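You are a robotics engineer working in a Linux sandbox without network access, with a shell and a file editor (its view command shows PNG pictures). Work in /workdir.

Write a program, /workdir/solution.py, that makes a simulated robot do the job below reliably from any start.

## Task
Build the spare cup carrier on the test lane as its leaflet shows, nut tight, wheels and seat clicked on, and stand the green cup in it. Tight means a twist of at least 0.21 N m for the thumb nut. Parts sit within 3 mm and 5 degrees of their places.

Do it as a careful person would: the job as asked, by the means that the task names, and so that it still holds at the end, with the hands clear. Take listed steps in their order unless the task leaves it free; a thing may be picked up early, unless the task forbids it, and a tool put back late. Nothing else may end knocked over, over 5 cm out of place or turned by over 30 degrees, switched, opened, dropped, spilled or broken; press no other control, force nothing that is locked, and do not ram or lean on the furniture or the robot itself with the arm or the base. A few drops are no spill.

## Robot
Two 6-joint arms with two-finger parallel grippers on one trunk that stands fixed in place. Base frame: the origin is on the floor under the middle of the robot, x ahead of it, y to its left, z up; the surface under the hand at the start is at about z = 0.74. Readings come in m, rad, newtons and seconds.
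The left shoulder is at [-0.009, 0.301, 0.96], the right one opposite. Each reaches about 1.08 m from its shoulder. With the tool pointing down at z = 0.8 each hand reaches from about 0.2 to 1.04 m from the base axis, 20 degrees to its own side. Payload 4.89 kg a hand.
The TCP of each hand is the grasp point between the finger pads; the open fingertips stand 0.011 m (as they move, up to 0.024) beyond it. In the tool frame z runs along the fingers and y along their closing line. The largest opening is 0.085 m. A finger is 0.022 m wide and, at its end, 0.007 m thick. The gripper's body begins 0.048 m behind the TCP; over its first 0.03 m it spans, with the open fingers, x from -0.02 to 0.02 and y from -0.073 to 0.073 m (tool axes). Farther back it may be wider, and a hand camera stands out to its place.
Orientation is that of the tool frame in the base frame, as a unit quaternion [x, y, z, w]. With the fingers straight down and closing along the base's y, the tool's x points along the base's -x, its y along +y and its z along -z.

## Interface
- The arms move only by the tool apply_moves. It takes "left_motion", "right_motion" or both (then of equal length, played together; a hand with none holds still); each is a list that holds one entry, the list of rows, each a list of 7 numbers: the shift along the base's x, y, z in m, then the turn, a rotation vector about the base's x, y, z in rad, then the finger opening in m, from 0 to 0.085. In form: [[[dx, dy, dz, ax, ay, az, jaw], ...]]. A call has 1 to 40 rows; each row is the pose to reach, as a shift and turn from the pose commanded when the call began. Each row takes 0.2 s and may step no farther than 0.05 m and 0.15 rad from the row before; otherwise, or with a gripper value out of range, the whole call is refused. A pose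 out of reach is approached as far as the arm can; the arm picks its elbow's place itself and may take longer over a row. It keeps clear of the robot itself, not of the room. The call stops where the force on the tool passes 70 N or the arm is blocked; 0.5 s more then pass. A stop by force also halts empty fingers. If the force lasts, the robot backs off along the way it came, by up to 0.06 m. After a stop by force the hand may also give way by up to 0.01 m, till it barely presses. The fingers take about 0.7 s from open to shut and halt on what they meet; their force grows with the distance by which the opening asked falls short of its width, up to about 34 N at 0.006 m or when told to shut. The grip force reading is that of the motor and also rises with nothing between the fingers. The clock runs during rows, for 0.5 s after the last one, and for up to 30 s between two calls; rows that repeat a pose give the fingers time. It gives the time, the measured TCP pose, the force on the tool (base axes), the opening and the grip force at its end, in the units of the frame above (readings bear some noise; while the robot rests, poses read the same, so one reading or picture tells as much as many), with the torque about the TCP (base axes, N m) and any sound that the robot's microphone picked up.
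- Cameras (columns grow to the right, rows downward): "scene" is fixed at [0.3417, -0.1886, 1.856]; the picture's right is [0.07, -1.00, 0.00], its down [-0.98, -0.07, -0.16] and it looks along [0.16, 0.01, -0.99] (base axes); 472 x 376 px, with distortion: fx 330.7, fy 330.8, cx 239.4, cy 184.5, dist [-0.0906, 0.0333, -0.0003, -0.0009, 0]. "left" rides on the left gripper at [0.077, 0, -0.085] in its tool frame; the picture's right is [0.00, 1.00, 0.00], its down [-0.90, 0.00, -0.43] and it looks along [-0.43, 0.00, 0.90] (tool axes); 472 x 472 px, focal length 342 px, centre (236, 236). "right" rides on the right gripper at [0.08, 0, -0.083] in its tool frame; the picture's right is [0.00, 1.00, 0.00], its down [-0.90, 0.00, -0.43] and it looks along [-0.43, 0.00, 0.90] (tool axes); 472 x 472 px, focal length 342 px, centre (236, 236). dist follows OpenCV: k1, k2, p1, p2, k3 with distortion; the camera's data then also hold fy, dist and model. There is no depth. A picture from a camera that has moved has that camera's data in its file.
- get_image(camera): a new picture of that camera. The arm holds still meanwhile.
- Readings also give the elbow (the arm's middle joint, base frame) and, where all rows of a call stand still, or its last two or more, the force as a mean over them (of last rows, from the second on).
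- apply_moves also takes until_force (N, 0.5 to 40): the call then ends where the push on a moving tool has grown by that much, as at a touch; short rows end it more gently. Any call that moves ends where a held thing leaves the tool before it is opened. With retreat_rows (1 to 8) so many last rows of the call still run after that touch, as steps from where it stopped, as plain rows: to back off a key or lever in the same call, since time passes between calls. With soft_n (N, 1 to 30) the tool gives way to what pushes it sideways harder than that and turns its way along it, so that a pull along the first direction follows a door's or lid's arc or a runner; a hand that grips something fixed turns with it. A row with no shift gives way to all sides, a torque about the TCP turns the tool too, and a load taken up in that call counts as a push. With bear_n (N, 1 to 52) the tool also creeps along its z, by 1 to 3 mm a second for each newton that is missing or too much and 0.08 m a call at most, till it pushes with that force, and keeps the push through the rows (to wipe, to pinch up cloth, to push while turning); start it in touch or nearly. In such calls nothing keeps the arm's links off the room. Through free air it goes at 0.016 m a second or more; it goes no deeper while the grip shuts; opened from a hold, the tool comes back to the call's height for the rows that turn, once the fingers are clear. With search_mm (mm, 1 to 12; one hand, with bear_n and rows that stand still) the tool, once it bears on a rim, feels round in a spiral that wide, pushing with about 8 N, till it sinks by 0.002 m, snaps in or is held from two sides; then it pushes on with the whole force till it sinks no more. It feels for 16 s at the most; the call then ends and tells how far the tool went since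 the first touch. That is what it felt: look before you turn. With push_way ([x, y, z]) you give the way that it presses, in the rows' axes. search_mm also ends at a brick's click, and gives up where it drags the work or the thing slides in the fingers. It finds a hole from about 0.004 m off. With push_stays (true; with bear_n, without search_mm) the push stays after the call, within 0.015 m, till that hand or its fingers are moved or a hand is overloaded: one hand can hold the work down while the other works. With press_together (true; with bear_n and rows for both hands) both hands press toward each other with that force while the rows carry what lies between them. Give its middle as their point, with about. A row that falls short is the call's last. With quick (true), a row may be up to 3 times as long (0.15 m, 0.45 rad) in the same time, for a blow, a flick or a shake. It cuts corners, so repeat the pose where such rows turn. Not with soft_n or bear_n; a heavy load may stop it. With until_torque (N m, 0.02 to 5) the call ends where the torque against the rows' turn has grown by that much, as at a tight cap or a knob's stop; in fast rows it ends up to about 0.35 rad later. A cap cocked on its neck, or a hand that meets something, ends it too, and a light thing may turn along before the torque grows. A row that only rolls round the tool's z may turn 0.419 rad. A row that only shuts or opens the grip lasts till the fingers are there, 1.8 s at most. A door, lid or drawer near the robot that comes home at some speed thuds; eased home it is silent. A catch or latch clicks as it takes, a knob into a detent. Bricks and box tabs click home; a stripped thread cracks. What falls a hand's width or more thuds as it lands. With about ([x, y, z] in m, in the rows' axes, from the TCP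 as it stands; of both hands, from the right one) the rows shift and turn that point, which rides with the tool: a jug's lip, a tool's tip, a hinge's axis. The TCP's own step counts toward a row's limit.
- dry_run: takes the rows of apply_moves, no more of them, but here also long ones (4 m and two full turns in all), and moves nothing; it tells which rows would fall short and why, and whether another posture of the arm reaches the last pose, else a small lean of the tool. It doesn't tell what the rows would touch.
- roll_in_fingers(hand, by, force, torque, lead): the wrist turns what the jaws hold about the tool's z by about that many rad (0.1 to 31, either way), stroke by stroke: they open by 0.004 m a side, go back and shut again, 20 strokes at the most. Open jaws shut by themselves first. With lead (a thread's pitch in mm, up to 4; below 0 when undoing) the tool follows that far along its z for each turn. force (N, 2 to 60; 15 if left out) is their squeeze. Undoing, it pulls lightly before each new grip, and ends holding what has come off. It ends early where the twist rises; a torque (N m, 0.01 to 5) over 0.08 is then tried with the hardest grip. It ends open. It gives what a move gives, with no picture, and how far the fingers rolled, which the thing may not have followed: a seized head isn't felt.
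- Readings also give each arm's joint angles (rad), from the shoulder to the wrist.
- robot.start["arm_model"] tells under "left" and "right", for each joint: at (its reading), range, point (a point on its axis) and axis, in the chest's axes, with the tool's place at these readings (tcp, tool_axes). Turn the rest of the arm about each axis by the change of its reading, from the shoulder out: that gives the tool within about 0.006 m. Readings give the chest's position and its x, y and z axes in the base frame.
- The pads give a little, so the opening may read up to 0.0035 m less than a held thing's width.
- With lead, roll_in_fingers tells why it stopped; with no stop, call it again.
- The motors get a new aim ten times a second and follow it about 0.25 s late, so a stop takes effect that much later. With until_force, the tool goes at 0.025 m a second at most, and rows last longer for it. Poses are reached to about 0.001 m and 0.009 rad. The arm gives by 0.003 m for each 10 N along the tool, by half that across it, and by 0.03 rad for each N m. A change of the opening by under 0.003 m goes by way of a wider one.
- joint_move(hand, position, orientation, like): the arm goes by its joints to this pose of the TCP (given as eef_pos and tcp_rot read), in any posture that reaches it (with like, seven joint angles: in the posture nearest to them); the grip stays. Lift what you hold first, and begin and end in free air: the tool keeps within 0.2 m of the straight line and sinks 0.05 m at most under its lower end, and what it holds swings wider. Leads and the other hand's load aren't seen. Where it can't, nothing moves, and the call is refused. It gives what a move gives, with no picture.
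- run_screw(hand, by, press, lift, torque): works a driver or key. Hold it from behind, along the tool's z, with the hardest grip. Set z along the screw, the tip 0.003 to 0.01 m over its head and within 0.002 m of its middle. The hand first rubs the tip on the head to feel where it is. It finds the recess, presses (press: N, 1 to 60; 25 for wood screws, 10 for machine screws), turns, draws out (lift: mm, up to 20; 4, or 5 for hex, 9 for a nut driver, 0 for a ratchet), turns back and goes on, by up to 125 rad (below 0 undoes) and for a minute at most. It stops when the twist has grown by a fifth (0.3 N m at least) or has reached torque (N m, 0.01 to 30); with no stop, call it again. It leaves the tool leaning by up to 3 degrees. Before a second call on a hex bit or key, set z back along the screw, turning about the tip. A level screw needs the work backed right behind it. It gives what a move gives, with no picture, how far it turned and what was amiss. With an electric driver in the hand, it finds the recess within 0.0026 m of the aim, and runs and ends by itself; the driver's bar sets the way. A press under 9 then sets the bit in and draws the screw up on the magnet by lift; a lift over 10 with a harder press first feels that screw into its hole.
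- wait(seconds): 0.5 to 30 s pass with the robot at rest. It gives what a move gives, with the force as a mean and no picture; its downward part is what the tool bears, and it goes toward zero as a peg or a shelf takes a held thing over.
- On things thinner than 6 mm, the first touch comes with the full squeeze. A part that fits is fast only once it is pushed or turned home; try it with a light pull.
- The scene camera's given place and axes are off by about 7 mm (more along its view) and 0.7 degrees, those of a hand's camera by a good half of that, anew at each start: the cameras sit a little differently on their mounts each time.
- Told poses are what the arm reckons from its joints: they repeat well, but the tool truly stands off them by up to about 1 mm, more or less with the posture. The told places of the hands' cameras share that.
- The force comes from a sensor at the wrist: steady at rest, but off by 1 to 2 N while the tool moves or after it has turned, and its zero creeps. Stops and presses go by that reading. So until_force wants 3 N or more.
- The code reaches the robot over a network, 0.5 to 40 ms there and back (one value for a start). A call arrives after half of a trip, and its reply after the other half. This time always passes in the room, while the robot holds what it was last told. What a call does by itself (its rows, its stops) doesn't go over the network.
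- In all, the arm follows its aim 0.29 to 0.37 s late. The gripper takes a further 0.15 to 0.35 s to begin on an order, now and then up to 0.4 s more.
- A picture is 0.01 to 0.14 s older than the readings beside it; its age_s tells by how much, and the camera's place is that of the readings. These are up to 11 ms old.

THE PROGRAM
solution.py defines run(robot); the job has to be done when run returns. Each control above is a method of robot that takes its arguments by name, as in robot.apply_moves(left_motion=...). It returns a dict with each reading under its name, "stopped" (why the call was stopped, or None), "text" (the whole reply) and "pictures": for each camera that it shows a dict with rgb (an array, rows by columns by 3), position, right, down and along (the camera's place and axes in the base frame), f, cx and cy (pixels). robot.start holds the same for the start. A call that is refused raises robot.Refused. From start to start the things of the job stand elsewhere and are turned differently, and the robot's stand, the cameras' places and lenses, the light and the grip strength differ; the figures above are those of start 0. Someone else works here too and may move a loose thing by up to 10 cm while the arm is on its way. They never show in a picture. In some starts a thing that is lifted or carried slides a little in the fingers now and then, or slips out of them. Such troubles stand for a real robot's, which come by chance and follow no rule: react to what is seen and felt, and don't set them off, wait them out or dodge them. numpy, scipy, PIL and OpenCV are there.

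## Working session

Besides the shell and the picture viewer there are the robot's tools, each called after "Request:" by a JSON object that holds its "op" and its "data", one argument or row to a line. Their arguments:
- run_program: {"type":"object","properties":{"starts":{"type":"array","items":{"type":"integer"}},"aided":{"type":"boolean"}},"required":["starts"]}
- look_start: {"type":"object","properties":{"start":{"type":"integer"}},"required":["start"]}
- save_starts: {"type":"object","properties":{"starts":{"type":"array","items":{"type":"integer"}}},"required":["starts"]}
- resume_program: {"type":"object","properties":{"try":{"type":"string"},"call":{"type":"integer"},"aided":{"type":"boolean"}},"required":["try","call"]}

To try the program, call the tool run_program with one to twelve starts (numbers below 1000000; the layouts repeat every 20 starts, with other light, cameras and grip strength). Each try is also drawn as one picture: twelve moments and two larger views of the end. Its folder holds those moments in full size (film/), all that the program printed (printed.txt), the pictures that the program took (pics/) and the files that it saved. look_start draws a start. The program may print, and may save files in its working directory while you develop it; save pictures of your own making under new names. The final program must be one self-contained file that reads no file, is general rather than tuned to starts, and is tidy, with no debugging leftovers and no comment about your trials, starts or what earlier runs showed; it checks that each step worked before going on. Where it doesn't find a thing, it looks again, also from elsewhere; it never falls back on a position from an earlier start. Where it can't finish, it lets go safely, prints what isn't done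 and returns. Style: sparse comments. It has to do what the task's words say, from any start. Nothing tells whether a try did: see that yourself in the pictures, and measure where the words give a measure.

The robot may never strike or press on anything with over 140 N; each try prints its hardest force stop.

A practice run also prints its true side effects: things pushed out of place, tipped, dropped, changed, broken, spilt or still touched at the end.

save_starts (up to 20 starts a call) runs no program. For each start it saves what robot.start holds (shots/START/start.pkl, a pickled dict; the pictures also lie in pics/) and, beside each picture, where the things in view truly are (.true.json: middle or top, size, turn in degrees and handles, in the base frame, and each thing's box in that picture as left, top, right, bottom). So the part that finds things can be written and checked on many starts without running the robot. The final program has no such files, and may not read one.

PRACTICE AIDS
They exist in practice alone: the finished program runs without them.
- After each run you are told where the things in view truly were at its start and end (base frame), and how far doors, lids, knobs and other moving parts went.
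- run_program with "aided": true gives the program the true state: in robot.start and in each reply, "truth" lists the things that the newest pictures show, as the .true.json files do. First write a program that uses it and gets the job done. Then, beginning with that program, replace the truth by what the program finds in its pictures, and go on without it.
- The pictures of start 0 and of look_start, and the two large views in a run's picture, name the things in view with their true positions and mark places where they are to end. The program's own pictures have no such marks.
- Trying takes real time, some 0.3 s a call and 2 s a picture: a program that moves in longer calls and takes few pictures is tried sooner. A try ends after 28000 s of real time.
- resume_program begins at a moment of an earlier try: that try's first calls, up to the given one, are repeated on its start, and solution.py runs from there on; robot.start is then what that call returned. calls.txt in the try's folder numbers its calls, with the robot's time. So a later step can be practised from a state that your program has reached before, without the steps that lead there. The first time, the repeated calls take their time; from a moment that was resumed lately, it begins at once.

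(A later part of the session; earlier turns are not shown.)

```bash
cd /workdir && cat src/i_job.py src/z_debug.py
```

```text
class Misplaced(Trouble):
    """A part is not where it was taken to be."""


class Step:
    """A part and its place, in mm in the frame of the thing that takes it."""

    def __init__(self, kind, holder, at, clicks=False):
        self.kind, self.holder, self.seat, self.clicks = kind, holder, Pose(np.array(at) * MM), clicks


STEPS = [
    Step('clamp', 'lane', (0, 0, 14.4)),
    Step('sled', 'clamp', (0, 0, 10)),
    *[Step('wheel', 'sled', (x, y, 6.9), clicks=True) for x, y in CORNERS],
    Step('seal', 'sled', (0, 0, 6.4)),
    Step('drum', 'sled', (0, 0, 11.7)),
    Step('nut', 'sled', (0, 0, 29.6)),
    *[Step('weight', 'clamp', (33 * s, 0, 25.9)) for s in SIDES],
    *[Step('slug', 'drum', (0, 38 * s, 4.2)) for s in SIDES],
    Step('seat', 'drum', (0, 0, 32.7), clicks=True),
    Step('cup', 'seat', (0, 0, 10.2)),
]
THREAD_LENGTH, THREAD_PITCH, NUT_TORQUE = 7.6 * MM, 1.25, 0.3
IN_PLACE = [2 * MM, 2 * MM, 1 * MM, 0.004, 0.004, 0.04]


class Builder(Scout):
    """Puts the carrier together."""

    def hover(self, pose, jaw, load=None):
        """The pose raised till the fingers and a load are clear of what is under them."""
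        points = np.vstack([hand_points(round(jaw / MM))[0], *([] if load is None else [load])])
        return pose.moved(max(11 * MM - self.relief.above(self.relief.wide, pose(points)), 20 * MM) * UP)

    def aside(self, arm, hover, thing):
        """A second place to look from, with the tool turned as it is at the hover."""
        ahead = spin(swing_and_yaw(hover.R)[1])
        for shift in ((0.065, 0, 0.035), (0.06, 0.03, 0.05), (0.06, -0.03, 0.05), (0.03, 0.05, 0.05),
                      (0.03, -0.05, 0.05), (0, 0.05, 0.05), (0, -0.05, 0.05), (0.02, 0, 0.05), (0, 0, 0.04)):
            pose = hover.moved(ahead @ shift + 0.5 * min(thing.shape.reach, 0.06) * UP)
            if self.relief.admits(arm, pose, arm.jaw) is not None and self.route(arm, pose):
                return pose
        raise Trouble(f'the {arm.side} hand finds no place to look from')

    def look_from(self, arm, pose):
        self.travel(arm, pose)
        return arm.look()

    def measure(self, thing, views, loose, reach=4 * MM):
        """Corrects a thing's pose from pictures and tells how well the last of them shows it there."""
        others, pose = self.around(thing), thing.pose
        grid = np.arange(-reach, reach + 1e-6, 0.5 * MM)
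        shifts = np.array(list(itertools.product(grid, grid, [0])))
        start = pose.moved(shifts[support(thing.shape, pose, views[:1], others, shifts).argmax()])
        thing.pose = fit(thing.shape, start, views, loose, others, spans=(5, 4, 3, 2, 2, 1.5), prior=pose)[0]
        return support(thing.shape, thing.pose, views[-1:], others)[0]

    def plan(self, things, goal, choices, tried):
        """The best part to bring to the goal and the best way to do it, unlike the ways tried before."""
        least, best = np.inf, (None, None)
        for grasp, thing in itertools.product(sorted(choices, key=lambda grasp: grasp.cost), things):
            if grasp.cost >= least:
                break
            for way in transfers(self.relief, self.arms, thing, thing.pose, goal, grasp):
                repeated = sum(max(1 - angle_between(way.start.R @ grasp.pose.R, R), 0) for R in tried)
                cost = way.cost + 0.15 * (way.arm is not self.active) + 0.7 * repeated
                if cost < least:
                    least, best = cost, (thing, way)
        return best

    def free_spots(self, thing):
        """Places on the table where a part can be set down and gripped anew, the best first."""
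        reach, relief = thing.shape.reach, self.relief
        disc = np.vstack([circle((0, 0), r, 0)[0] for r in np.arange(4 * MM, reach + 0.032, 0.012)])
        spots = []
        for x, y in itertools.product(np.arange(-0.26, 0.2, 0.02), np.arange(-0.34, 0.34, 0.02)):
            spot = self.lane.pose.p + [x, y, 0]
            inside = cv2.pointPolygonTest(self.field, tuple(map(float, spot[:2] / MM)), True) * MM
            if inside > 0.5 * reach and relief.above(relief.wide, spot + disc) > -MM:
                spots.append(spot)
        return sorted(spots, key=lambda spot: norm(spot - thing.pose.p) + 0.8 * norm(spot - self.lane.pose.p))

    def plan_regrip(self, thing, goal, choices, tried):
        for spot in self.free_spots(thing)[:40:2]:
            between = Pose(spot, spin(self.lane.pose.yaw))
            if any(any(transfers(self.relief, self.arms, thing, between, goal, grasp)) for grasp in choices):
                way = self.plan([thing], between, GRASPS[thing.kind], tried)[1]
                if way:
                    return way
        raise Trouble(f'there is no way to grip the {thing.kind}')

    def pick(self, thing, way):
        arm, grasp = way.arm, way.grasp
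        self.engage(arm)
        thing.pose, arm.jaw = way.start, grasp.wide
        views = []
        for stage in ('aside', 'above'):
            hover = self.hover(thing.pose * grasp.pose, grasp.width)
            views.append(self.look_from(arm, self.aside(arm, hover, thing) if stage == 'aside' else hover))
            if self.measure(thing, views, ON_TABLE) < 0.28:
                raise Misplaced(f'the {thing.kind} is not where it was seen')
        tool = thing.pose * grasp.pose
        hover = Pose([*tool.p[:2], arm.aim.p[2]], tool.R)
        arm.move(straight(arm.aim, hover))
        if arm.feel(tool, 5, step=4 * MM) and arm.pose.p[2] > tool.p[2] + 1.5 * MM:
            arm.withdraw(hover)
            raise Misplaced(f'the fingers met something on their way down to the {thing.kind}')
        arm.grip(0)
        if abs(arm.width - grasp.width) > 3.5 * MM:
            width = arm.width
            arm.grip(grasp.wide)
            arm.withdraw(hover)
            raise Misplaced(f'the fingers closed to {width / MM:.0f} mm on the {thing.kind}')
        held = arm.pose.inv() * thing.pose
        thing.in_hand = held.moved([0, grasp.pose.inv().p[1] - held.p[1], 0])
        thing.held_width, arm.load = arm.width, thing
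        arm.move(straight(arm.aim, arm.aim.moved((hover.p[2] - tool.p[2]) * UP), 0.012))

    def check_hold(self, arm):
        """Looks how the part lies in the fingers."""
        thing, view = arm.load, arm.look()
        if arm.width < thing.held_width - 3 * MM:
            raise Trouble(f'the {thing.kind} has slipped out of the fingers')
        loose = [1.5 * MM, 0.7 * MM, 0.4 * MM, 0.02, 0.02, 0.02]
        pose = fit(thing.shape, view.tool * thing.in_hand, [view], loose, spans=(5, 4, 3, 2, 2, 1.5), axes=view.tool.R)[0]
        thing.in_hand = view.tool.inv() * pose
        return support(thing.shape, pose, [view])[0]

    def lower(self, arm, goal):
        """Carries the part over the goal, lowers it till it touches and tells how far above the goal it is."""
        thing = arm.load
        self.travel(arm, self.hover(goal * thing.in_hand.inv(), arm.width, thing.in_hand(thing.shape.points)))
        self.check_hold(arm)
        tool = goal * thing.in_hand.inv()
        arm.move(straight(arm.aim, Pose([*tool.p[:2], arm.aim.p[2]], tool.R)))
        arm.feel(tool.moved(-7 * MM * UP), 8)
        return arm.pose.p[2] - tool.p[2]

    def let_go(self, arm, grasp):
        thing = arm.load
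        thing.pose, arm.load = arm.pose * thing.in_hand, None
        arm.grip(max(grasp.ajar, arm.width + 4 * MM))
        arm.withdraw(self.hover(arm.aim, grasp.width))

    def tighten(self, arm):
        nut, start = arm.load, arm.pose.p[2]
        nut.pose, arm.load = arm.pose * nut.in_hand, None
        for _ in range(6):
            arm.note(self.robot.roll_in_fingers(hand=arm.side, by=25, lead=THREAD_PITCH, torque=NUT_TORQUE))
            arm.jaw = arm.width
            if arm.stopped:
                break
        tight = 'torque asked for' in (arm.stopped or '')
        nut.pose = nut.pose.moved((arm.pose.p[2] - start) * UP)
        arm.withdraw(self.hover(arm.aim, nut.held_width))
        return tight

    def put_in(self, step, thing, way, holder):
        arm, grasp = way.arm, way.grasp
        self.engage(arm)
        arm.jaw = OPEN
        hover = self.hover(way.goal * grasp.pose, OPEN, grasp.pose.inv()(thing.shape.points))
        views = [self.look_from(arm, self.aside(arm, hover, holder)), self.look_from(arm, hover)]
        yaw = way.goal.yaw - holder.pose.yaw
        self.measure(holder, views, IN_PLACE)
        goal = Pose(holder.pose(step.seat.p), spin(holder.pose.yaw + yaw))
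        self.pick(thing, way)
        if step.kind == 'nut':
            self.lower(arm, goal.moved(THREAD_LENGTH * UP))
            self.tighten(arm)
        else:
            self.lower(arm, goal)
            self.let_go(arm, grasp)
        arm.jaw = OPEN
        views = [self.look_from(arm, self.aside(arm, arm.aim, thing))]
        views.append(self.look_from(arm, hover.moved(0.02 * UP)))
        self.measure(thing, views, IN_PLACE)
        thing.fixed = True

    def install(self, step):
        holder = next(thing for thing in self.things if thing.kind == step.holder)
        choices = [grasp for grasp in GRASPS[step.kind] if grasp.axial or step.kind != 'nut']
        tried = []
        for _ in range(6):
            spare = [thing for thing in self.things if thing.kind == step.kind and not thing.fixed]
            goal = Pose(holder.pose(step.seat.p), spin(holder.pose.yaw))
            thing, way = self.plan(spare, goal, choices, tried)
            try:
                if way:
                    return self.put_in(step, thing, way, holder)
                thing = spare[0]
                way = self.plan_regrip(thing, goal, choices, tried)
                self.pick(thing, way)
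                self.lower(way.arm, way.goal)
                self.let_go(way.arm, way.grasp)
            except Trouble as trouble:
                print(trouble)
                arm = way.arm
                tried.append(way.start.R @ way.grasp.pose.R)
                if arm.load and arm.width < thing.held_width - 2.5 * MM:
                    thing.pose, arm.load = arm.pose * thing.in_hand, None
                    arm.look()
                    self.find_again(thing)
                elif isinstance(trouble, Misplaced):
                    self.find_again(thing)
                else:
                    raise
        raise Trouble(f'the {step.kind} could not be put in its place')

    def build(self):
        self.survey()
        self.find_parts()
        self.field = cv2.convexHull(np.float32([thing.pose.p[:2] / MM for thing in self.things]))
        for step in STEPS:
            self.install(step)
        self.park(self.active)


import pickle, time, traceback
np.set_printoptions(precision=2, suppress=True, linewidth=170)
LOG = []
STATE = {}
def log(*a):
    P = STATE.get('P'); LOG.append(f"[{P.n} p{len(VIEWS) - 1} {P.t:.0f}s] " + ' '.join(str(x) for x in a))
class Proxy:
    def __init__(s, robot):
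        s.r, s.n, s.start, s.Refused = robot, 0, robot.start, robot.Refused
        s.t = 0; s.last = robot.start; s.known = []
    def __getattr__(s, name):
        def call(**kw):
            r = getattr(s.r, name)(**kw); s.n += 1; s.t = r.get('t', s.t); s.last = r
            if r.get('stopped') and 'as much as was asked' not in r['stopped']: log('   !!', name, r['stopped'])
            for l in r['text'].split('\n'):
                if l.startswith('heard'): log('   !!', l)
            if name == 'roll_in_fingers': log('   roll', r.get('fingers rolled'), r[kw['hand'] + '_eef_pos'][2], r['stopped'])
            return r
        return call
VIEWS = []; RECS = []
_init = View.__init__
def init(s, picture, arm):
    _init(s, picture, arm); s.n = len(VIEWS); s.truth = arm.robot.last.get('truth') if arm.robot.n else None
    VIEWS.append((arm.robot.n, arm.side, s.jaw, s.truth))
    B = STATE.get('B')
    for t in s.truth or []:
        kind = NAMES.get(t['name']); c = np.array(t['centre'])
        if not kind or not B or B.views: continue
        mid = UP * t['size'][2] / 2
        bel = [(arm.pose * th.in_hand if arm.load is th else th.pose, th) for th in B.things if th.kind == kind and all(a.load is not th for a in B.arms if a is not arm)]
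        if not bel: e = (kind, 'unknown', tuple(c), t['tilt'])
        else:
            p, th = min(bel, key=lambda b: norm(b[0](mid) - c)); d = c - p(mid)
            if norm(d) < 3.2 * MM and abs(t['tilt'] - np.degrees(p.tilt)) < 3: continue
            e = (kind, 'held' if arm.load is th else '', tuple(c), t['tilt'])
        if e not in SEEN: SEEN.add(e); log('   TRUTH', e[0], e[1], c * 1000, 'tilt', t['tilt'], 'off', (d / MM).round(1) if bel else '', 'in tool', (d @ arm.pose.R / MM).round(1) if e[1] == 'held' else (arm.pose.p * 1000).round())
SEEN = set()
NAMES = {'belt clamp':'clamp','carrier sled':'sled','drum seal':'seal','carrier drum':'drum','ballast weight':'weight','sensor slug':'slug','test cup':'cup','guide wheel':'wheel','thumb nut':'nut','cup seat':'seat'}
View.__init__ = init
def dpose(a, b, R=np.eye(3)): return f"d {(a.p - b.p) @ R / MM} rot {np.degrees(turn_of(a.R @ b.R.T) @ R)}"
def raw(pose): return pose.p, pose.R
def wrapm(cls, name):
    def deco(f):
        orig = getattr(cls, name)
        setattr(cls, name, lambda *a, **k: f(orig, *a, **k))
    return deco
def rec(tag, B, thing, views, pose):
    RECS.append((tag, thing.kind, [v.n for v in views], raw(pose), [(t.kind, raw(t.pose)) for t in B.standing if t is not thing]))
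@wrapm(Builder, 'measure')
def _(orig, B, thing, views, *a, **k):
    before = thing.pose; r = orig(B, thing, views, *a, **k)
    log('  measure', thing.kind, len(views), f'{r:.2f}', dpose(thing.pose, before), 'lane', B.lane.pose.inv()(thing.pose.p) / MM, '' if thing.shape.round else f'{np.degrees(wrap(thing.pose.yaw - B.lane.pose.yaw, np.pi)):.1f}')
    rec('measure', B, thing, views, thing.pose); return r
@wrapm(Builder, 'check_hold')
def _(orig, B, arm):
    th = arm.load; before = th.in_hand
    try: r = orig(B, arm)
    finally: RECS.append(('hold', th.kind, [len(VIEWS) - 1], raw(arm.pose * before), []))
    log('  hold', th.kind, r if r is None else f'{r:.2f}', dpose(th.in_hand, before), f'w {arm.width / MM:.1f}/{th.held_width / MM:.1f}'); return r
@wrapm(Builder, 'lower')
def _(orig, B, arm, *a, **k):
    r = orig(B, arm, *a, **k); log(f'  lower gap {r / MM:.1f}', 'touch' if arm.stopped else 'free', np.array(arm.robot.last[arm.side + '_ft_force'])); return r
@wrapm(Builder, 'pick')
def _(orig, B, thing, way):
    log('pick', thing.kind, way.arm.side, f'lean {180 - np.degrees(way.grasp.pose.tilt):.0f} cost {way.cost:.2f}', (thing.pose.p * 1000).round())
    return orig(B, thing, way)
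@wrapm(Builder, 'install')
def _(orig, B, step):
    log('STEP', step.kind); return orig(B, step)
@wrapm(Arm, 'play')
def _(orig, arm, poses, **k):
    r = orig(arm, poses, **k)
    if r and not k and len(poses) > 1 and norm(arm.pose.p - poses[-1].p) > 1.5 * MM:
        log('   short', len(poses), dpose(arm.pose, poses[-1]), (poses[-1].p * 1000).round(), np.array(arm.robot.last[arm.side + '_joint angles']), [l for l in arm.text.split('\n') if not l.startswith(('left_', 'right_', 'chest', 't:', 'hardest', 'stops'))])
    return r
_print = print
def print(*a): log('PRINT', *a); _print(*a)
def run(robot):
    P = STATE['P'] = Proxy(robot); B = None; t0 = time.process_time()
    try:
        B = STATE['B'] = Builder(P); B.build()
    except Exception: log(traceback.format_exc()); _print(traceback.format_exc().split('\n')[-2])
    _print('calls', P.n, 'sim', round(P.t), 'cpu', round(time.process_time() - t0))
    open('log.txt', 'w').write('\n'.join(LOG) + '\n')
    pickle.dump(dict(views=VIEWS, recs=RECS, arms={a.side: (a.mount.p, a.mount.R, a.mount_error.p, a.mount_error.R, a.offset) for a in B.arms}, lane=(B.lane.pose.p, B.lane.pose.R)), open('meta.pkl', 'wb'))
```

View /workdir/start0/pics/000_left.png

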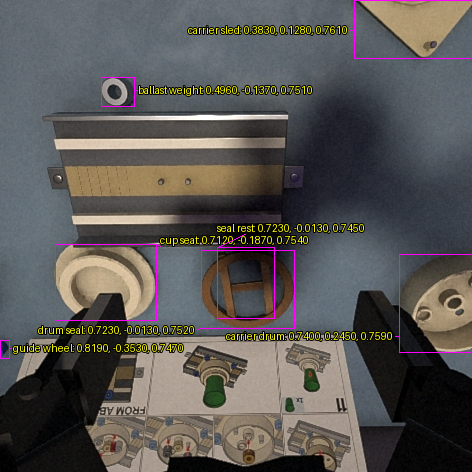

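```bash
cd /workdir && ls; ls runs | tail -20; cat runs/014_start2/log.txt | head -60; cat dev.py; cat t13.py; cat sum.py show.py
```

```text
__pycache__
ba0.py
base.py
build.sh
camlib.py
dev.py
ex1.py
ex2.py
ex3.py
lanes.pkl
m1.png
m2.png
meas.npy
meas.py
mont.py
pics
room.py
runs
shots
show.py
solution.py
src
start0
sum.py
t1.py
t10.py
t11.py
t12.py
t13.py
t14.py
t15.py
t16.py
t17.py
t18.py
t19.py
t2.py
t3.py
t4.py
t5.py
t6.py
t7.py
t8.py
t9.py
tab.py
tri.py
007_start0
008_start0
009_start0
009_start2
009_start5
010_start11
010_start15
010_start2
010_start4
010_start6
010_start9
011_start0
012_start0
013_start0
014_start1
014_start2
014_start3
014_start4
014_start5
014_start6
[54 p26 106s] STEP clamp
[59 p28 142s]   measure lane 2 0.72 d [-0.36 -0.26  0.46] rot [-0.18 -0.11  0.09] lane [0. 0. 0.] 0.0
[59 p28 142s] pick clamp right lean 0 cost 0.07 [ 751. -303.  739.]
[61 p29 145s]   measure clamp 1 0.64 d [-1.65  0.54  0.16] rot [-0.01  0.01  0.08] lane [-213.03   80.25   -1.61] 3.1
[63 p30 147s]   measure clamp 2 0.69 d [ 0.26  0.28 -0.86] rot [-0.01 -0.02 -0.02] lane [-212.75   79.99   -2.46] 3.1
[69 p31 155s]   hold clamp 0.65 d [-1.83 -0.08  0.05] rot [-0.03 -0.55  0.58] w 26.0/26.0
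[71 p31 159s]   lower gap 5.1 touch [0.  0.1 0.9]
[75 p32 163s]    TRUTH clamp  [843. -91. 779.] tilt 26 off [10.7 -0.7 -1.9] in tool [831. -27. 862.]
[77 p33 165s]   measure clamp 2 0.21 d [ 2.78 -0.22 -0.11] rot [ 0.06  0.03 -0.51] lane [-0.11 -3.88 19.37] -0.6
[77 p33 165s] STEP sled
[81 p35 168s]   measure clamp 2 0.19 d [ 0.57 -0.31 -0.55] rot [ 0.01 -0.02 -0.09] lane [-0.42 -4.45 18.81] -0.7
[81 p35 168s] pick sled right lean 10 cost 0.37 [769. 156. 739.]
[83 p36 171s]   measure sled 1 0.61 d [-0.04 -0.68  0.11] rot [-0.   -0.01 -0.51] lane [245.02  64.2   -0.06] 49.7
[85 p37 172s]   measure sled 2 0.64 d [ 0.04  0.12 -0.07] rot [ 0.    0.01 -0.02] lane [245.15  64.16  -0.14] 49.6
[91 p38 182s]   hold sled 0.29 d [-1.22  0.07  0.01] rot [-0.87 -0.29 -0.06] w 15.5/15.5
[93 p38 186s]   lower gap 28.8 touch [ 0.2 -0.7  0.4]
[97 p39 190s]    TRUTH clamp  [864. -91. 769.] tilt 85 off [ 28.4  -0.2 -11.3] in tool [819. -26. 941.]
[97 p39 190s]    TRUTH sled  [846. -93. 801.] tilt 5 off [  9.1  -2.1 -17.6] in tool [819. -26. 941.]
[99 p40 191s]   measure sled 2 0.22 d [ 4.78 -4.18  0.46] rot [ 0.06 -0.03 -0.24] lane [ -4.96 -10.71  58.1 ] -1.1
[99 p40 191s] STEP wheel
[103 p42 197s]   measure sled 2 0.14 d [ 4.67 -3.05 -1.98] rot [-0.07 -0.04  0.26] lane [ -7.97 -15.41  56.11] -0.9
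[103 p42 197s] pick wheel right lean 0 cost 0.00 [ 660. -119.  739.]
[105 p43 200s]   measure wheel 1 0.58 d [-0.29  0.37 -0.02] rot [ 0.  0. -0.] lane [-29.33 171.51  -1.13] 
[107 p44 202s]   measure wheel 2 0.38 d [-0.07 -0.04  0.04] rot [ 0.  0. -0.] lane [-29.38 171.58  -1.1 ] 
[113 p45 210s]   hold wheel 0.64 d [ 0.12 -0.1   0.1 ] rot [-0.06  0.36  0.  ] w 21.5/21.5
[115 p45 215s]   lower gap -7.2 free [0.4 0.  0.4]
[119 p46 220s]    TRUTH wheel  [ 858. -234.  751.] tilt 90 off [-37.2 -74.4 -52.7] in tool [ 888. -110.  906.]
[121 p47 221s]   measure wheel 2 0.09 d [-2.85 -1.53 -0.26] rot [ 0.   -0.01  0.01] lane [-70.71 -61.72  55.67] 
[121 p47 221s] STEP wheel
[125 p49 224s]   measure sled 2 0.07 d [-0.45 -2.77 -0.05] rot [-0.12  0.03  0.82] lane [-10.74 -14.97  56.05] -0.0
[125 p49 224s] pick wheel right lean 0 cost 0.00 [ 691. -166.  739.]
[127 p50 226s]   measure wheel 1 0.61 d [-0.44  0.66  0.14] rot [-0.  0. -0.] lane [-76.47 139.91  -1.04] 
[129 p51 228s]   measure wheel 2 0.36 d [ 0.06 -0.35  0.02] rot [-0.  0. -0.] lane [-76.82 139.85  -1.03] 
[135 p52 236s]   hold wheel 0.62 d [ 0.15 -0.    0.11] rot [-0.05  0.06 -0.  ] w 21.3/21.5
[137 p52 240s]   lower gap -6.8 free [-0.1 -0.8 -0.3]
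[141 p53 245s]    TRUTH wheel  [ 856. -153.  761.] tilt 180 off [-36.4   8.2 -42.5] in tool [ 860. -151.  891.]
[143 p54 247s]   measure wheel 2 0.02 d [ 1.64 -3.84  0.2 ] rot [ 0.01  0.   -0.  ] lane [-74.68  33.72  55.86] 
[143 p54 247s] STEP wheel
[148 p56 254s]   measure sled 2 0.10 d [-0.41  4.19  0.36] rot [ 0.03  0.01 -0.26] lane [ -6.56 -14.54  56.42] -0.3
[148 p56 254s] pick wheel right lean 10 cost 0.38 [ 697. -442.  739.]
[150 p57 259s]   measure wheel 1 0.59 d [-1.69  0.29 -0.04] rot [ 0. -0. -0.] lane [-352.47  134.     -1.9 ] 
[152 p58 260s]   measure wheel 2 0.43 d [ 0.39  0.23 -0.18] rot [ 0. -0. -0.] lane [-352.24  133.61   -2.08] 
[158 p59 270s]   hold wheel 0.56 d [-1.78 -0.02  0.  ] rot [0.04 0.32 0.01] w 22.0/22.0
[160 p59 275s]   lower gap -7.2 free [0.1 0.3 0.1]
[164 p60 280s]    TRUTH wheel  [858. -34. 796.] tilt 5 off [-38.7   3.6  -8.1] in tool [836. -12. 893.]
[166 p61 281s]   measure wheel 2 0.17 d [-0.86  2.39 -0.2 ] rot [-0.   -0.01  0.01] lane [ 55.29 -64.23  56.49] 
[166 p61 281s] STEP wheel
[171 p63 289s]   measure sled 2 0.08 d [-0.28  2.99 -0.91] rot [-0.08 -0.08  0.1 ] lane [ -3.57 -14.24  55.52] -0.2
[171 p63 289s] pick wheel right lean 0 cost 0.01 [745. -38. 739.]
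[173 p64 290s]   measure wheel 1 0.56 d [-0.34  0.48  0.02] rot [-0. -0. -0.] lane [52.05 87.05 -0.72] 
[175 p65 292s]   measure wheel 2 0.44 d [ 0.04 -0.13  0.19] rot [-0.  0. -0.] lane [51.92 87.01 -0.54] 
[181 p66 301s]   hold wheel 0.52 d [-0.12  0.   -0.04] rot [-0.06 -0.35 -0.  ] w 21.5/21.5
[183 p66 306s]   lower gap -6.9 free [ 0.1 -0.4 -0.8]
[187 p67 310s]    TRUTH wheel  [797. -32. 792.] tilt 5 off [  1.    1.  -10.4] in tool [861. -33. 889.]
[189 p68 311s]   measure wheel 2 0.15 d [-0.75  1.79 -0.2 ] rot [-0.   -0.01 -0.  ] lane [58.57 36.34 55.03] 
[189 p68 311s] STEP seal
[193 p70 316s]   measure sled 2 0.10 d [-4.16 -0.07 -0.66] rot [-0.04  0.16 -0.48] lane [ -3.66 -10.08  54.86] -0.7
[193 p70 316s] pick seal right lean 20 cost 1.47 [964. -92. 748.]
[195 p71 319s]   measure seal 1 0.70 d [0.45 1.16 0.14] rot [-0. -0. -0.] lane [   0.04 -133.6     7.39] 
[197 p72 320s]   measure seal 2 0.68 d [-0.19 -0.1   0.34] rot [ 0.01 -0.01  0.01] lane [  -0.07 -133.41    7.73] 
import glob,json,pickle,sys,time
for f in sorted(glob.glob('/workdir/src/[a-y]_*.py')): exec(compile(open(f).read(),f,'exec'))
from PIL import Image
np.set_printoptions(precision=4,suppress=True,linewidth=170)
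class FakeArm:
    offset=np.zeros(3)
    def rebase(s,o): s.offset=o
    def __init__(s,start,side,err=None):
        p=start['pictures'][side]
        tool=Pose(start[side+'_eef_pos'],Rotation.from_quat(start[side+'_tcp_rot']).as_matrix())
        s.mount=tool.inv()*Pose(p['position'],Rotation.from_matrix(np.array([p['right'],p['down'],p['along']]).T).as_matrix())
        s.mount_error=Pose([0,0,0]) if err is None else Pose(np.array(err[:3])*MM,turn(np.array(err[3:])*MM)); s.calibrated=err is not None; s.width=0.085
def pic(path):
    p=json.load(open(path.replace('.png','.json'))); p['rgb']=np.array(Image.open(path).convert('RGB')); return p
def shot(i): return pickle.load(open(f'/workdir/shots/{i%20}/start.pkl','rb'))
def truth(i): return json.load(open(f'/workdir/shots/{i%20}/pics/000_scene.true.json'))['things']
def draw(v,items=(),gamma=0.6,k=1,crop=None,N=472,mask=True):
    im=(255*(v.rgb/255.)**gamma).astype('uint8')
    if mask:
        e=(cv2.dilate(v.free,np.ones((3,3),'uint8'))!=v.free); im[e]=(0,255,255)
    A=np.array([[k,0,0],[0,k,0]],float)
    if crop is not None:
        uv=v.pixels(crop[1](np.vstack([p for p,_ in crop[0].rims]))).clip(0,472)
        m=(uv.max(0)+uv.min(0))/2; hs=(uv.max(0)-uv.min(0)).max()/2+14; k=N/2/hs
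        A=np.array([[k,0,N/2-k*m[0]],[0,k,N/2-k*m[1]]])
    else: N=int(472*k)
    im=cv2.warpAffine(im,A,(N,N),flags=cv2.INTER_CUBIC)
    for j,(sh,ps) in enumerate(items):
        _,uv,_=v.edges(sh,ps)
        for u in uv@A[:,:2].T+A[:,2]: cv2.circle(im,tuple((u*16).astype(int).tolist()),13,[(255,0,0),(0,255,0),(255,255,0)][j%3 if crop is not None else 0],-1,cv2.LINE_AA,4)
    return im
def sheet(ims,cols,out='/workdir/m1.png',labels=None):
    ims=[np.ascontiguousarray(i) for i in ims]
    if labels:
        for i,l in zip(ims,labels): cv2.putText(i,str(l),(3,13),0,0.45,(255,255,0),1,cv2.LINE_AA)
    ims=ims+[ims[0]*0]*(-len(ims)%cols)
    Image.fromarray(np.vstack([np.hstack(ims[i:i+cols]) for i in range(0,len(ims),cols)])).save(out)
NAMES={'belt clamp':'clamp','carrier sled':'sled','drum seal':'seal','carrier drum':'drum','ballast weight':'weight','sensor slug':'slug','test cup':'cup','guide wheel':'wheel','thumb nut':'nut','cup seat':'seat'}
def load_run(d,upto=10**9,pick=None):
    m=pickle.load(open(d+'/meta.pkl','rb')); arms={}
    for side,(p,R,ep,eR,*o) in m['arms'].items():
        a=FakeArm.__new__(FakeArm); a.mount=Pose(p,R); a.mount_error=Pose(ep,eR); a.calibrated=True; a.side=side; a.load=None; a.offset=o[0] if o else np.zeros(3); arms[side]=a
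    vs=[]
    files=[f for f in sorted(glob.glob(d+'/pics/*.png'),key=lambda f:(int(f.split('/')[-1].split('_')[0]),f)) if 'scene' not in f]
    for n,((_,side,w,tr),f) in enumerate(zip(m['views'],files)):
        if n>upto or (pick is not None and n not in pick): continue
        arms[side].width=w; v=View(pic(f),arms[side]); v.n=n; v.truth=tr; vs.append(v)
    return vs,Pose(*m['lane']),m
def true_pose(t): return Pose([*t['centre'][:2],TABLE+0.01*(t['name']=='drum seal')],spin(np.radians(t['yaw'])))

def rebench(d,upto=10**9):
    vs,lane,m=load_run(d,upto); B=Builder.__new__(Builder) if 'Builder' in globals() else Scout.__new__(Scout); B.floor=TABLE+.11; B.drawn=None,None; B.active=None; B.views=vs; B.left,B.right=B.arms=(vs[0].arm,vs[1].arm)
    B.lane=Thing('lane',lane); B.lane.fixed=True; B.things=[B.lane]; B.walls=[]; B.leaflet=None
    return B,m
def recal(B):
    for a in B.arms: a.calibrated=False; a.mount_error=Pose([0,0,0]); a.offset=np.zeros(3)
    for a in B.arms: B.adjust(a,[v for v in B.views[2:] if v.arm is a][:8])
class Run:
    def __init__(s,d):
        s.d=d; s.m=m=pickle.load(open(d+'/meta.pkl','rb')); s.arms={}; s.cache={}
        for side,(p,R,ep,eR,o) in m['arms'].items():
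            a=FakeArm.__new__(FakeArm); a.mount=Pose(p,R); a.mount_error=Pose(ep,eR); a.calibrated=True; a.side=side; a.offset=o; a.load=None; s.arms[side]=a
        s.files=[f for f in sorted(glob.glob(d+'/pics/*.png'),key=lambda f:(int(f.split('/')[-1].split('_')[0]),f)) if 'scene' not in f]
        s.lane=Pose(*m['lane'])
        s.recs=[(tag,kind,ns,Pose(*p),[(k,Pose(*q)) for k,q in oth]) for tag,kind,ns,p,oth in m['recs']]
    def view(s,n):
        if n not in s.cache:
            if len(s.cache)>12: s.cache.clear()
            _,side,w,tr=s.m['views'][n]; s.arms[side].width=w; v=s.cache[n]=View(pic(s.files[n]),s.arms[side]); v.n=n; v.truth=tr
        return s.cache[n]
def near(kind,pose,oth): return [(SHAPES[k],q) for k,q in oth if k!='rest' and norm(q.p-pose.p)<SHAPES[k].reach+SHAPES[kind].reach+0.08]
from dev import *
SEQ=[('clamp',(0,0,14.4)),('sled',(0,0,24.4)),*[('wheel',(x,y,31.3)) for x,y in CORNERS],('seal',(0,0,30.8)),('drum',(0,0,36)),('nut',(0,0,54)),*[('weight',(33*s,0,40)) for s in SIDES],*[('slug',(0,38.6*s,40)) for s in SIDES],('seat',(0,0,69)),('cup',(0,0,78.5))]
lanes=pickle.load(open('lanes.pkl','rb'))
class R: pass
def alltruth(i):
    T=[]
    for f in glob.glob(f'shots/{i}/pics/*.true.json'):
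        for t in json.load(open(f))['things']:
            if not any(u['name']==t['name'] and norm(np.subtract(u['centre'],t['centre']))<0.003 for u in T): T.append(t)
    return T
def setup(i):
    r=R(); r.start=shot(i); B=Builder(r); B.find_lane(); p=B.lane.pose.p
    B.lane.pose=Pose([0.582+0.05*round((p[0]-0.582)/0.05),-0.09+0.05*round((p[1]+0.09)/0.05),TABLE],spin(np.pi/2)); p=B.lane.pose.p
    B.leaflet=Thing('leaflet',Pose(p+[0.22,0,0],turn([0,-np.pi/3,0])))
    B.walls=[(p+[0,-0.498,0],np.array([0,-1.,0])),(p+[0.375,0,0],np.array([1.,0,0]))]
    for t in alltruth(i):
        if t['name'] in NAMES: B.things.append(Thing(NAMES[t['name']],true_pose(t)))
        if t['name']=='seal rest': B.things.append(Thing('rest',true_pose(t)))
    B.floor=TABLE
    return B
if __name__=='__main__':
  for i in map(int,sys.argv[1:]) if len(sys.argv)>1 else range(20):
    B=setup(i); out=[]; t0=time.time()
    for kind,at in SEQ:
        goal=B.lane.pose*Pose(np.array(at)*MM); c=[t for t in B.things if t.kind==kind and not t.fixed]
        if not c: out.append(kind+'?'); th=Thing(kind,goal); th.fixed=True; B.things.append(th); continue
        ch=[g for g in GRASPS[kind] if kind!='nut' or g.axial]
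        th,tr=B.plan(c,goal,ch,[]); best=tr and (tr,th)
        if best is None: th=c[0]; out.append(f'{kind}:NONE{(th.pose.p-B.lane.pose.p)[:2].round(2)}')
        else:
            tr,th=best
            if tr.cost>0.35: out.append(f'{kind}:{tr.arm.side[0]}{180-np.degrees(tr.grasp.pose.tilt):.0f}/{tr.cost:.1f}')
        th.pose=goal; th.fixed=True
    print(i,B.lane.pose.p[:2],' '.join(out),round(time.time()-t0))
import sys,re,glob
# notable lines of the logs
for d in sorted(sum([glob.glob('/workdir/runs/'+a+'*') for a in sys.argv[1:]],[])):
    try: L=open(d+'/log.txt').read().split('\n')
    except FileNotFoundError: print(d,'no log'); continue
    print('==',d.split('/')[-1],sum('STEP' in l for l in L),'steps'); step=''
    for l in L:
        if 'STEP' in l: step=l.split()[-1]; continue
        show=False
        if any(k in l for k in ('PRINT','TRUTH','short','Error','Trouble')): show=True
        if '!!' in l and 'snap' not in l and 'torque asked' not in l: show=True
        m=re.search(r'lower gap (\S+) (\w+)',l)
        if m and (abs(float(m[1]))>1.6 or m[2]=='free'): show=True
        m=re.search(r'(hold|measure) \w+ (?:\d )?(-?\d\.\d+) d \[(.*?)\] rot \[(.*?)\]',l)
        if m:
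            dd=max(abs(float(x)) for x in m[3].split()); rr=max(abs(float(x)) for x in m[4].split())
            if float(m[2])<0.33 or dd>(1.3 if m[1]=='hold' else 2.5) or rr>2: show=True
        if show: print(' ',step,re.sub(r'\s+',' ',l)[:190])
from dev import *
# show.py run kind|n1,n2 [tag]
R=Run('runs/'+sys.argv[1]); ims=[]; lab=[]
sel=sys.argv[2]; crop=len(sys.argv)<4 or sys.argv[3]!='full'
if sel[0].isdigit():
    for n in map(int,sel.split(',')):
        rs=[r for r in R.recs if n in r[2]]; v=R.view(n)
        b=[(SHAPES[rs[-1][1]],rs[-1][3])] if rs else []
        ims.append(draw(v,b,crop=b[0] if b and crop else None,N=314) if b and crop else draw(v,b)); lab.append(n)
    if len({i.shape for i in ims})>1: ims=[cv2.resize(i,(400,400)) for i in ims]
else:
    seen=set()
    for tag,kind,ns,p,oth in R.recs[::-1]:
        if kind in sel.split(','):
            for n in ns[::-1]:
                if (n,kind) not in seen: seen.add((n,kind)); ims.insert(0,draw(R.view(n),[(SHAPES[kind],p)],crop=(SHAPES[kind],p),N=300)); lab.insert(0,f'{n} {tag}')
    ims=ims[:20]
sheet(ims,min(len(ims),5 if ims[0].shape[0]<400 else 3),labels=lab)
```

```bash
cd /workdir && ls runs/014_start2 runs/014_start2/pics | head -30; sed -n 55,78p runs/014_start2/calls.txt | cut -c1-260; cat runs/014_start2/pics/$(ls runs/014_start2/pics | grep json | sed -n 40p); for s in 013_start0 014_start1 014_start3 014_start5 014_start6; do echo == $s; grep -E "STEP|hold|lower|pick" runs/$s/log.txt | sed -E 's/^\[[^]]*\]//' | tr -s ' ' | awk '/STEP/{printf "\n"} !/STEP/{printf "%s |",$0}' | cut -c1-210; echo; done
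```

```text
runs/014_start2:
calls.txt
film
film.png
log.txt
meta.pkl
pics
printed.txt
solution.py

runs/014_start2/pics:
000_left.json
000_left.png
000_right.json
000_right.png
000_scene.json
000_scene.png
004_left.json
004_left.png
008_left.json
008_left.png
010_left.json
010_left.png
013_left.json
013_left.png
015_left.json
015_left.png
018_left.json
018_left.png
020_left.json
55 139.7 s apply_moves
56 141.0 s apply_moves
57 141.0 s get_image
58 142.4 s apply_moves
59 142.4 s get_image
60 145.3 s apply_moves
61 145.3 s get_image
62 147.0 s apply_moves
63 147.0 s get_image
64 148.0 s apply_moves
65 149.9 s apply_moves
66 151.2 s apply_moves
67 152.3 s apply_moves
68 155.1 s apply_moves
69 155.1 s get_image
70 156.0 s apply_moves
71 158.9 s apply_moves
72 160.2 s apply_moves
73 161.4 s apply_moves
74 163.2 s apply_moves
75 163.2 s get_image
76 164.7 s apply_moves
77 164.7 s get_image
78 166.6 s apply_moves
{"position": [0.8539, -0.1486, 0.9399], "right": [-0.9697, -0.2443, 0.001], "down": [-0.235, 0.9343, 0.268], "along": [-0.0664, 0.2596, -0.9634], "f": 342.2, "cx": 236.0, "cy": 236.0, "age_s": 0.027}== 013_start0

 pick clamp right lean 10 cost 0.33 [ 519. -436. 739.] | hold clamp 0.57 d [-0.25 -0.56 -0.23] rot [ 0.17 -0.2 0.01] w 26.0/26.0 | lower gap -1.6 free [-0.9 -1.3 5.5] |
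 pick sled right lean 0 cost 0.07 [383. 128. 739.] | hold sled 0.42 d [ 0.19 -0.34 0.16] rot [ 0.45 -0.11 -0.01] w 16.0/16.0 | lower gap 0.7 touch [-0.1 0.3 0.4] |
 pick wheel right lean 0 cost 0.00 [392. -43. 740.] | hold wheel 0.27 d [-0.27 -0.03 0. ] rot [ 0.08 -0.27 0. ] w 22.0/22.0 | lower gap -0.6 touch [ 0.4 -0.1 0.7] |
 pick wheel right lean 0 cost 0.00 [ 867. -393. 740.] | hold wheel 0.24 d [-0.26 -0.29 0.03] rot [ 0.18 -0.18 0. ] w 21.3/21.3 | lower gap -0.8 touch [0.6 0.3 0.8] |
 pick wheel right lean 0 cost 0.03 [ 819. -352. 740.] | hold wheel 0.49 d [ 0.2 -0.35 0.07] rot [-0.03 -0.27 0. ] w 21.3/21.3 | lower gap -0.6 touch [ 0.3 -0.2 0.3] |
 pick wheel right lean 20 cost 0.61 [ 714. -475. 740.] | pick wheel right lean 20 cost 0.61 [ 713. -475. 740.] | pick wheel right lean 20 cost 0.61 [ 713. -474. 740.] | pick wheel right lean 20 cost 0.61 [ 713.
 pick seal right lean 20 cost 0.58 [723. -12. 749.] | hold seal 0.71 d [-0.24 -0.76 -0.08] rot [-0.02 0.4 -0.01] w 11.6/11.6 | lower gap 1.8 touch [-0.1 0. 1.3] |
 pick drum left lean 0 cost 0.08 [740. 246. 739.] | hold drum 0.50 d [-0.85 0.42 -0.18] rot [ 0.19 -0.31 -0.27] w 24.9/24.9 | lower gap -0.2 touch [-0.5 -1. 0.6] |
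 pick nut left lean 0 cost 0.00 [ 445. -270. 739.] | hold nut 0.52 d [-0.54 0.1 0.1 ] rot [0.02 0.03 0. ] w 27.2/27.2 | lower gap -0.8 touch [-0.2 0.4 1.3] |
 pick weight left lean 0 cost 0.11 [ 496. -137. 739.] | hold weight 0.53 d [-0.09 0.21 0.09] rot [-0.8 0.35 -0. ] w 24.9/24.9 | lower gap 0.4 touch [ 0.5 -0.6 0.7] |
 pick weight right lean 0 cost 0.05 [ 430. -435. 740.] | hold weight 0.63 d [-0.19 -0.29 -0.01] rot [-0.07 -0.79 0. ] w 24.9/24.9 | lower gap 0.5 touch [-0.1 -0.1 0. ] |
 pick slug right lean 0 cost 0.46 [ 596. -409. 740.] | hold slug 0.33 d [ 0.32 -0.36 0.05] rot [-0.09 -0.58 -0. ] w 13.7/13.7 | lower gap -0.6 free [-1.6 0.6 7.2] |
 pick slug right lean 0 cost 0.47 [ 359. -476. 740.] | hold slug 0.27 d [ 0.95 -0.09 0.1 ] rot [-0.07 -0.64 0. ] w 14.1/14.1 | lower gap 0.0 touch [-0.4 -0.4 0.8] |
 pick seat right lean 0 cost 0.00 [ 713. -187. 740.] | hold seat 0.42 d [0.56 0.39 0.09] rot [-0.47 0.15 -0. ] w 15.6/15.6 | lower gap -0.5 touch [0.5 0.5 0.4] |
 pick cup right lean 7 cost 0.61 [ 705. -361. 741.] | hold cup 0.38 d [-0.07 1.23 -1.05] rot [-0.61 -0.61 0.08] w 5.1/5.1 | lower gap 2.0 touch [0.6 0.5 0.9] |

== 014_start1

 pick clamp right lean 0 cost 0.09 [ 422. -421. 739.] | hold clamp 0.69 d [-0.2 -1.42 0.12] rot [-0.05 -0.17 0.38] w 25.9/25.9 | lower gap 5.9 touch [0.4 0. 0.4] |
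 pick sled right lean 0 cost 0.06 [631. 77. 739.] | hold sled 0.40 d [-0.21 -0.72 0.09] rot [ 1.33 -0.34 0.19] w 15.9/15.9 | lower gap -3.0 touch [0.5 0.4 0. ] |
 pick wheel right lean 0 cost 0.00 [ 766. -406. 739.] | hold wheel 0.40 d [ 0.71 -0.54 0.07] rot [-0.32 0.06 0. ] w 21.5/21.5 | lower gap -0.4 touch [ 0.3 -0.2 0.5] |
 pick wheel right lean 0 cost 0.00 [ 525. -147. 739.] | hold wheel 0.41 d [ 0.52 -0.66 0.08] rot [-0.25 -0.08 0. ] w 21.8/21.8 | lower gap 12.1 touch [-0.6 -0.4 1.1] |
 pick wheel right lean 0 cost 0.00 [ 606. -294. 740.] | hold wheel 0.46 d [ 0.55 -0.31 0.08] rot [-0.25 0.05 -0. ] w 21.5/21.5 | lower gap 10.9 touch [0.4 1. 0.7] |
 pick wheel right lean 40 cost 1.69 [ 837. -541. 739.] | hold wheel 0.56 d [ 0.87 -0.59 0.04] rot [-0.16 0.12 -0.14] w 21.1/21.1 | lower gap 11.1 touch [-0.7 0.2 0.7] |
 pick seal right lean 10 cost 0.33 [809. -90. 749.] | hold seal 0.50 d [-0.07 -0.77 0.18] rot [-1.12 1.08 -0.21] w 11.8/11.8 | lower gap 2.2 touch [0.4 0. 1.4] |
 pick drum left lean 0 cost 0.07 [869. 167. 740.] | hold drum 0.52 d [0.51 0.05 0.08] rot [-0.22 -0.14 0.02] w 24.8/24.8 | lower gap -1.1 touch [-1.4 0.4 1.7] |
 pick nut right lean 10 cost 0.32 [ 663. -498. 739.] | hold nut 0.44 d [ 0.2 -0.7 0.07] rot [-0.28 0.06 -0.05] w 27.8/27.8 | lower gap -0.8 touch [ 0.2 -0.2 0.7] | pick nut right lean 0 cost 0.03 [ 663. -420. 7
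 pick weight right lean 0 cost 0.05 [ 584. -361. 740.] | hold weight 0.68 d [ 0.03 -1.01 0.06] rot [-0.51 -0.41 -0. ] w 24.8/24.8 | lower gap -2.4 touch [0.3 0.1 0.7] |


== 014_start3

 pick clamp right lean 0 cost 0.10 [ 480. -467. 739.] | hold clamp 0.69 d [ 0.11 -0.45 0. ] rot [ 0.24 -0.11 0.05] w 25.9/25.9 | lower gap 5.7 touch [ 0. 0.1 -1. ] |
 pick sled right lean 0 cost 0.07 [565. 180. 739.] | hold sled 0.47 d [-1.29 -0.29 -0.32] rot [ 0.23 -0.5 0.51] w 16.0/16.0 | lower gap 0.1 touch [-0.4 -0.6 1.2] |
 pick wheel right lean 0 cost 0.00 [ 694. -408. 739.] | pick wheel right lean 0 cost 0.04 [ 692. -406. 740.] | hold wheel 0.58 d [ 0.17 -0.28 0.1 ] rot [-0.06 0.1 0. ] w 21.1/21.1 | lower gap 10.0 touch [ 0.3 -
 pick wheel right lean 0 cost 0.00 [ 670. -362. 739.] | hold wheel 0.58 d [ 0.41 -0.14 0.07] rot [-0.14 0.12 0. ] w 22.1/22.1 | lower gap 10.3 touch [ 0.5 0.6 -0.5] |
 pick wheel right lean 20 cost 0.62 [ 713. -549. 740.] | hold wheel 0.47 d [-0.01 -0.34 0.04] rot [-0.12 -0.09 -0.04] w 21.1/21.1 | lower gap 10.6 touch [-0.6 1.1 1.8] |
 pick wheel right lean 30 cost 0.88 [ 821. -559. 740.] | hold wheel 0.53 d [-0.83 -0.4 -0.03] rot [-0.21 -0.04 -0.12] w 22.1/22.1 | lower gap 10.9 touch [-0.9 0.7 -0.1] |
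 pick seal right lean 10 cost 0.31 [809. 32. 749.] | hold seal 0.25 d [-1.3 -0.32 -0.16] rot [-0.2 -0.14 -0.04] w 12.2/12.2 | lower gap 1.5 touch [-0.4 -0.3 1.1] |
 pick drum left lean 0 cost 0.07 [766. 203. 739.] | hold drum 0.63 d [-0.73 -0.35 -0.19] rot [-0.01 -0.16 -0.1 ] w 25.0/25.0 | lower gap 0.0 touch [-0.9 0.9 0.7] |
 pick nut left lean 0 cost 0.00 [ 556. -157. 740.] | hold nut 0.68 d [ 0.45 -0.35 0.12] rot [0. 0.26 0. ] w 27.5/27.5 | lower gap -1.0 touch [-0.2 0.2 1. ] |
 pick weight left lean 0 cost 0.04 [572. 25. 740.] | hold weight 0.61 d [-0.21 -0.06 0.04] rot [-0.25 0.11 -0. ] w 25.0/25.0 | lower gap 0.9 touch [0.4 0.3 1.2] |
 pick weight right lean 10 cost 0.33 [ 619. -427. 739.] | hold weight 0.59 d [-0.52 -0.07 -0. ] rot [ 0.18 -0.11 0.03] w 24.3/24.3 | lower gap 2.2 touch [ 1.1 0.2 -0.7] |
 pick slug right lean 0 cost 0.46 [ 911. -438. 740.] | hold slug 0.55 d [-0.2 -0.16 -0.02] rot [-0.17 -0.25 0. ] w 14.1/14.1 | lower gap 0.0 touch [0.3 0. 1. ] |
 pick slug right lean 30 cost 1.70 [ 572. -585. 740.] |
 return self.put_in(step, thing, way, holder) | self.pick(thing, way) | File "solution.py", line 1183, in pick |

== 014_start5

 pick clamp right lean 10 cost 0.39 [ 465. -449. 739.] | hold clamp 0.65 d [-1.31 0.27 -0.07] rot [ 0.28 -0.14 -0. ] w 26.0/26.0 | lower gap -1.5 touch [-0.4 -0.2 1.1] |
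 pick sled right lean 0 cost 0.06 [550. 199. 740.] | hold sled 0.57 d [-0.23 0.25 -0.16] rot [-0.42 0.08 -0.26] w 16.0/16.0 | lower gap 0.9 touch [ 1.1 -0.3 1.1] |
 pick wheel right lean 0 cost 0.00 [ 718. -183. 739.] | hold wheel 0.51 d [0.06 0.51 0.07] rot [ 0.29 -0.21 0. ] w 21.6/21.6 | lower gap -0.6 touch [-0.6 0.2 0.8] |
 pick wheel right lean 0 cost 0.00 [ 513. -223. 739.] | hold wheel 0.46 d [ 0.08 0.18 -0.01] rot [ 0.05 -0.49 0. ] w 22.0/22.0 | lower gap 0.7 touch [-0.8 -0.3 0.5] |
 pick wheel right lean 0 cost 0.00 [ 457. -138. 740.] | hold wheel 0.61 d [-0.18 0.57 0.05] rot [ 0.19 -0.3 0. ] w 21.6/21.6 | lower gap -0.9 touch [0.5 0. 2.4] |
 pick wheel right lean 10 cost 0.33 [ 573. -452. 740.] | hold wheel 0.58 d [ 0.44 0.45 -0.04] rot [ 0.51 -0.32 0.09] w 22.0/22.0 | lower gap 11.0 touch [0.5 0.4 0.2] |
 pick seal right lean 20 cost 0.58 [771. 33. 749.] | hold seal 0.71 d [-0.54 -0.02 -0.11] rot [ 1.28 -0.48 0.47] w 11.6/11.6 | lower gap 0.1 touch [-0.3 -0.9 0.3] |
 pick drum left lean 0 cost 0.03 [763. 297. 739.] | hold drum 0.63 d [ 0.08 -0.35 -0.21] rot [ 0.02 0.01 -0.06] w 24.8/24.8 | lower gap -0.4 touch [ 0.3 -0.8 0.5] |
 pick nut right lean 0 cost 0.00 [ 570. -332. 739.] | hold nut 0.63 d [0.03 0.33 0.06] rot [0.06 0.06 0. ] w 27.2/27.2 | lower gap -1.6 touch [-0.8 0.3 0.8] |
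 pick weight right lean 0 cost 0.06 [490. -53. 740.] | hold weight 0.64 d [-0.52 0.22 0.04] rot [ 0.28 -0.01 0. ] w 24.8/24.8 | lower gap 1.1 touch [ 0.3 -0.7 2. ] |
 pick weight right lean 0 cost 0.11 [ 733. -115. 740.] | hold weight 0.75 d [0.37 0.03 0.05] rot [-0.34 0.38 -0. ] w 24.8/24.8 | lower gap 1.2 touch [-0.6 0.3 0.9] |
 pick slug right lean 0 cost 0.46 [ 842. -344. 739.] | hold slug 0.50 d [0.45 0.14 0.07] rot [ 0.11 -0.42 0. ] w 13.7/13.7 | lower gap -0.8 touch [-0.6 1. 0.2] |
 pick slug right lean 30 cost 1.52 [ 553. -527. 740.] |
 return self.put_in(step, thing, way, holder) | self.pick(thing, way) | File "solution.py", line 1183, in pick |

== 014_start6

 pick clamp right lean 0 cost 0.09 [ 612. -415. 739.] | hold clamp 0.68 d [-0.37 -0.76 0.07] rot [ 0.02 -0.2 -0.53] w 25.9/25.9 | lower gap 5.4 touch [-0.1 0. 0.2] |
 pick sled right lean 0 cost 0.06 [415. 166. 740.] | hold sled 0.55 d [-0.19 -0.49 -0.49] rot [0.49 0. 0.2 ] w 15.9/15.9 | lower gap -0.1 touch [ 0.3 -0.5 0.1] |
 pick wheel right lean 0 cost 0.00 [ 610. -325. 739.] | hold wheel 0.50 d [ 0.33 -0.25 0.06] rot [ 0.08 -0.08 -0. ] w 21.6/21.6 | lower gap -0.8 touch [-0.2 0.4 0.7] |
 pick wheel right lean 0 cost 0.00 [ 439. -325. 739.] | hold wheel 0.55 d [ 0.33 -0.36 0.05] rot [-0.14 -0.35 -0. ] w 21.6/21.6 | lower gap -0.4 touch [0.4 0. 0.9] |
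 pick wheel right lean 0 cost 0.00 [ 510. -323. 739.] | hold wheel 0.62 d [ 0.13 -0.31 0.04] rot [-0.24 -0.26 -0. ] w 21.9/21.9 | lower gap 9.8 touch [ 0.1 -0.2 -0.3] |
 pick wheel right lean 10 cost 0.33 [ 726. -451. 740.] | pick wheel right lean 10 cost 0.29 [ 656. -418. 740.] | hold wheel 0.60 d [ 0.31 -0.45 0. ] rot [-0.12 -0.23 -0.02] w 21.9/21.9 | lower gap 0.1 touch [0.
 pick seal right lean 20 cost 0.62 [711. 9. 749.] | hold seal 0.74 d [ 0.75 -0.25 -0.16] rot [-1.07 -0.31 -0.4 ] w 11.9/11.9 | lower gap 1.3 touch [0. 0.3 0.9] |
 pick drum left lean 0 cost 0.07 [725. 214. 739.] | hold drum 0.64 d [-0.04 0.28 -0.29] rot [ 0.06 -0.26 0.04] w 24.8/24.8 | lower gap 0.3 touch [ 0.7 -0.1 0.9] |
 pick nut left lean 0 cost 0.01 [ 553. -268. 740.] | hold nut 0.71 d [0.27 0.17 0.07] rot [0.27 0.12 0. ] w 27.3/27.3 | lower gap -0.9 touch [ 0.3 -0.2 1. ] |
 pick weight right lean 0 cost 0.49 [ 752. -314. 740.] | hold weight 0.78 d [-0.54 -0.62 0.07] rot [-0.1 -0.38 0. ] w 24.3/24.3 | lower gap 0.3 touch [ 0. -0.5 0.9] |
 pick weight right lean 10 cost 0.33 [ 336. -365. 739.] | hold weight 0.72 d [-0.58 -0.39 0.1 ] rot [-0.16 -0.51 -0.03] w 24.3/24.3 | lower gap 1.0 touch [ 0.1 -0.4 1.2] |
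 pick slug right lean 0 cost 0.46 [ 459. -188. 739.] | hold slug 0.63 d [-0.06 -0.49 0.01] rot [-0.16 -0.64 0. ] w 14.0/14.0 | lower gap 0.1 touch [0.3 0.3 0.4] |
 pick slug right lean 30 cost 1.76 [ 647. -501. 740.] | hold slug 0.56 d [ 1.15 -0.49 0.01] rot [-0.24 0.13 0.14] w 14.0/14.0 | lower gap -0.7 touch [0.7 0.7 0.7] |
 pick seat right lean 0 cost 0.00 [ 712. -185. 740.] | hold seat 0.74 d [ 1.51 -0.28 0.13] rot [-0.13 0.22 0. ] w 15.7/15.7 | lower gap 0.1 touch [ 0.7 0.6 -0.2] |
 pick cup right lean 12 cost 0.91 [ 551. -509. 740.] | hold cup 0.47 d [ 1.5 -0.54 -0.35] rot [ 0.39 0.74 -0.02] w 5.1/5.1 | lower gap 3.2 touch [-0.6 0.7 1.3] |
```

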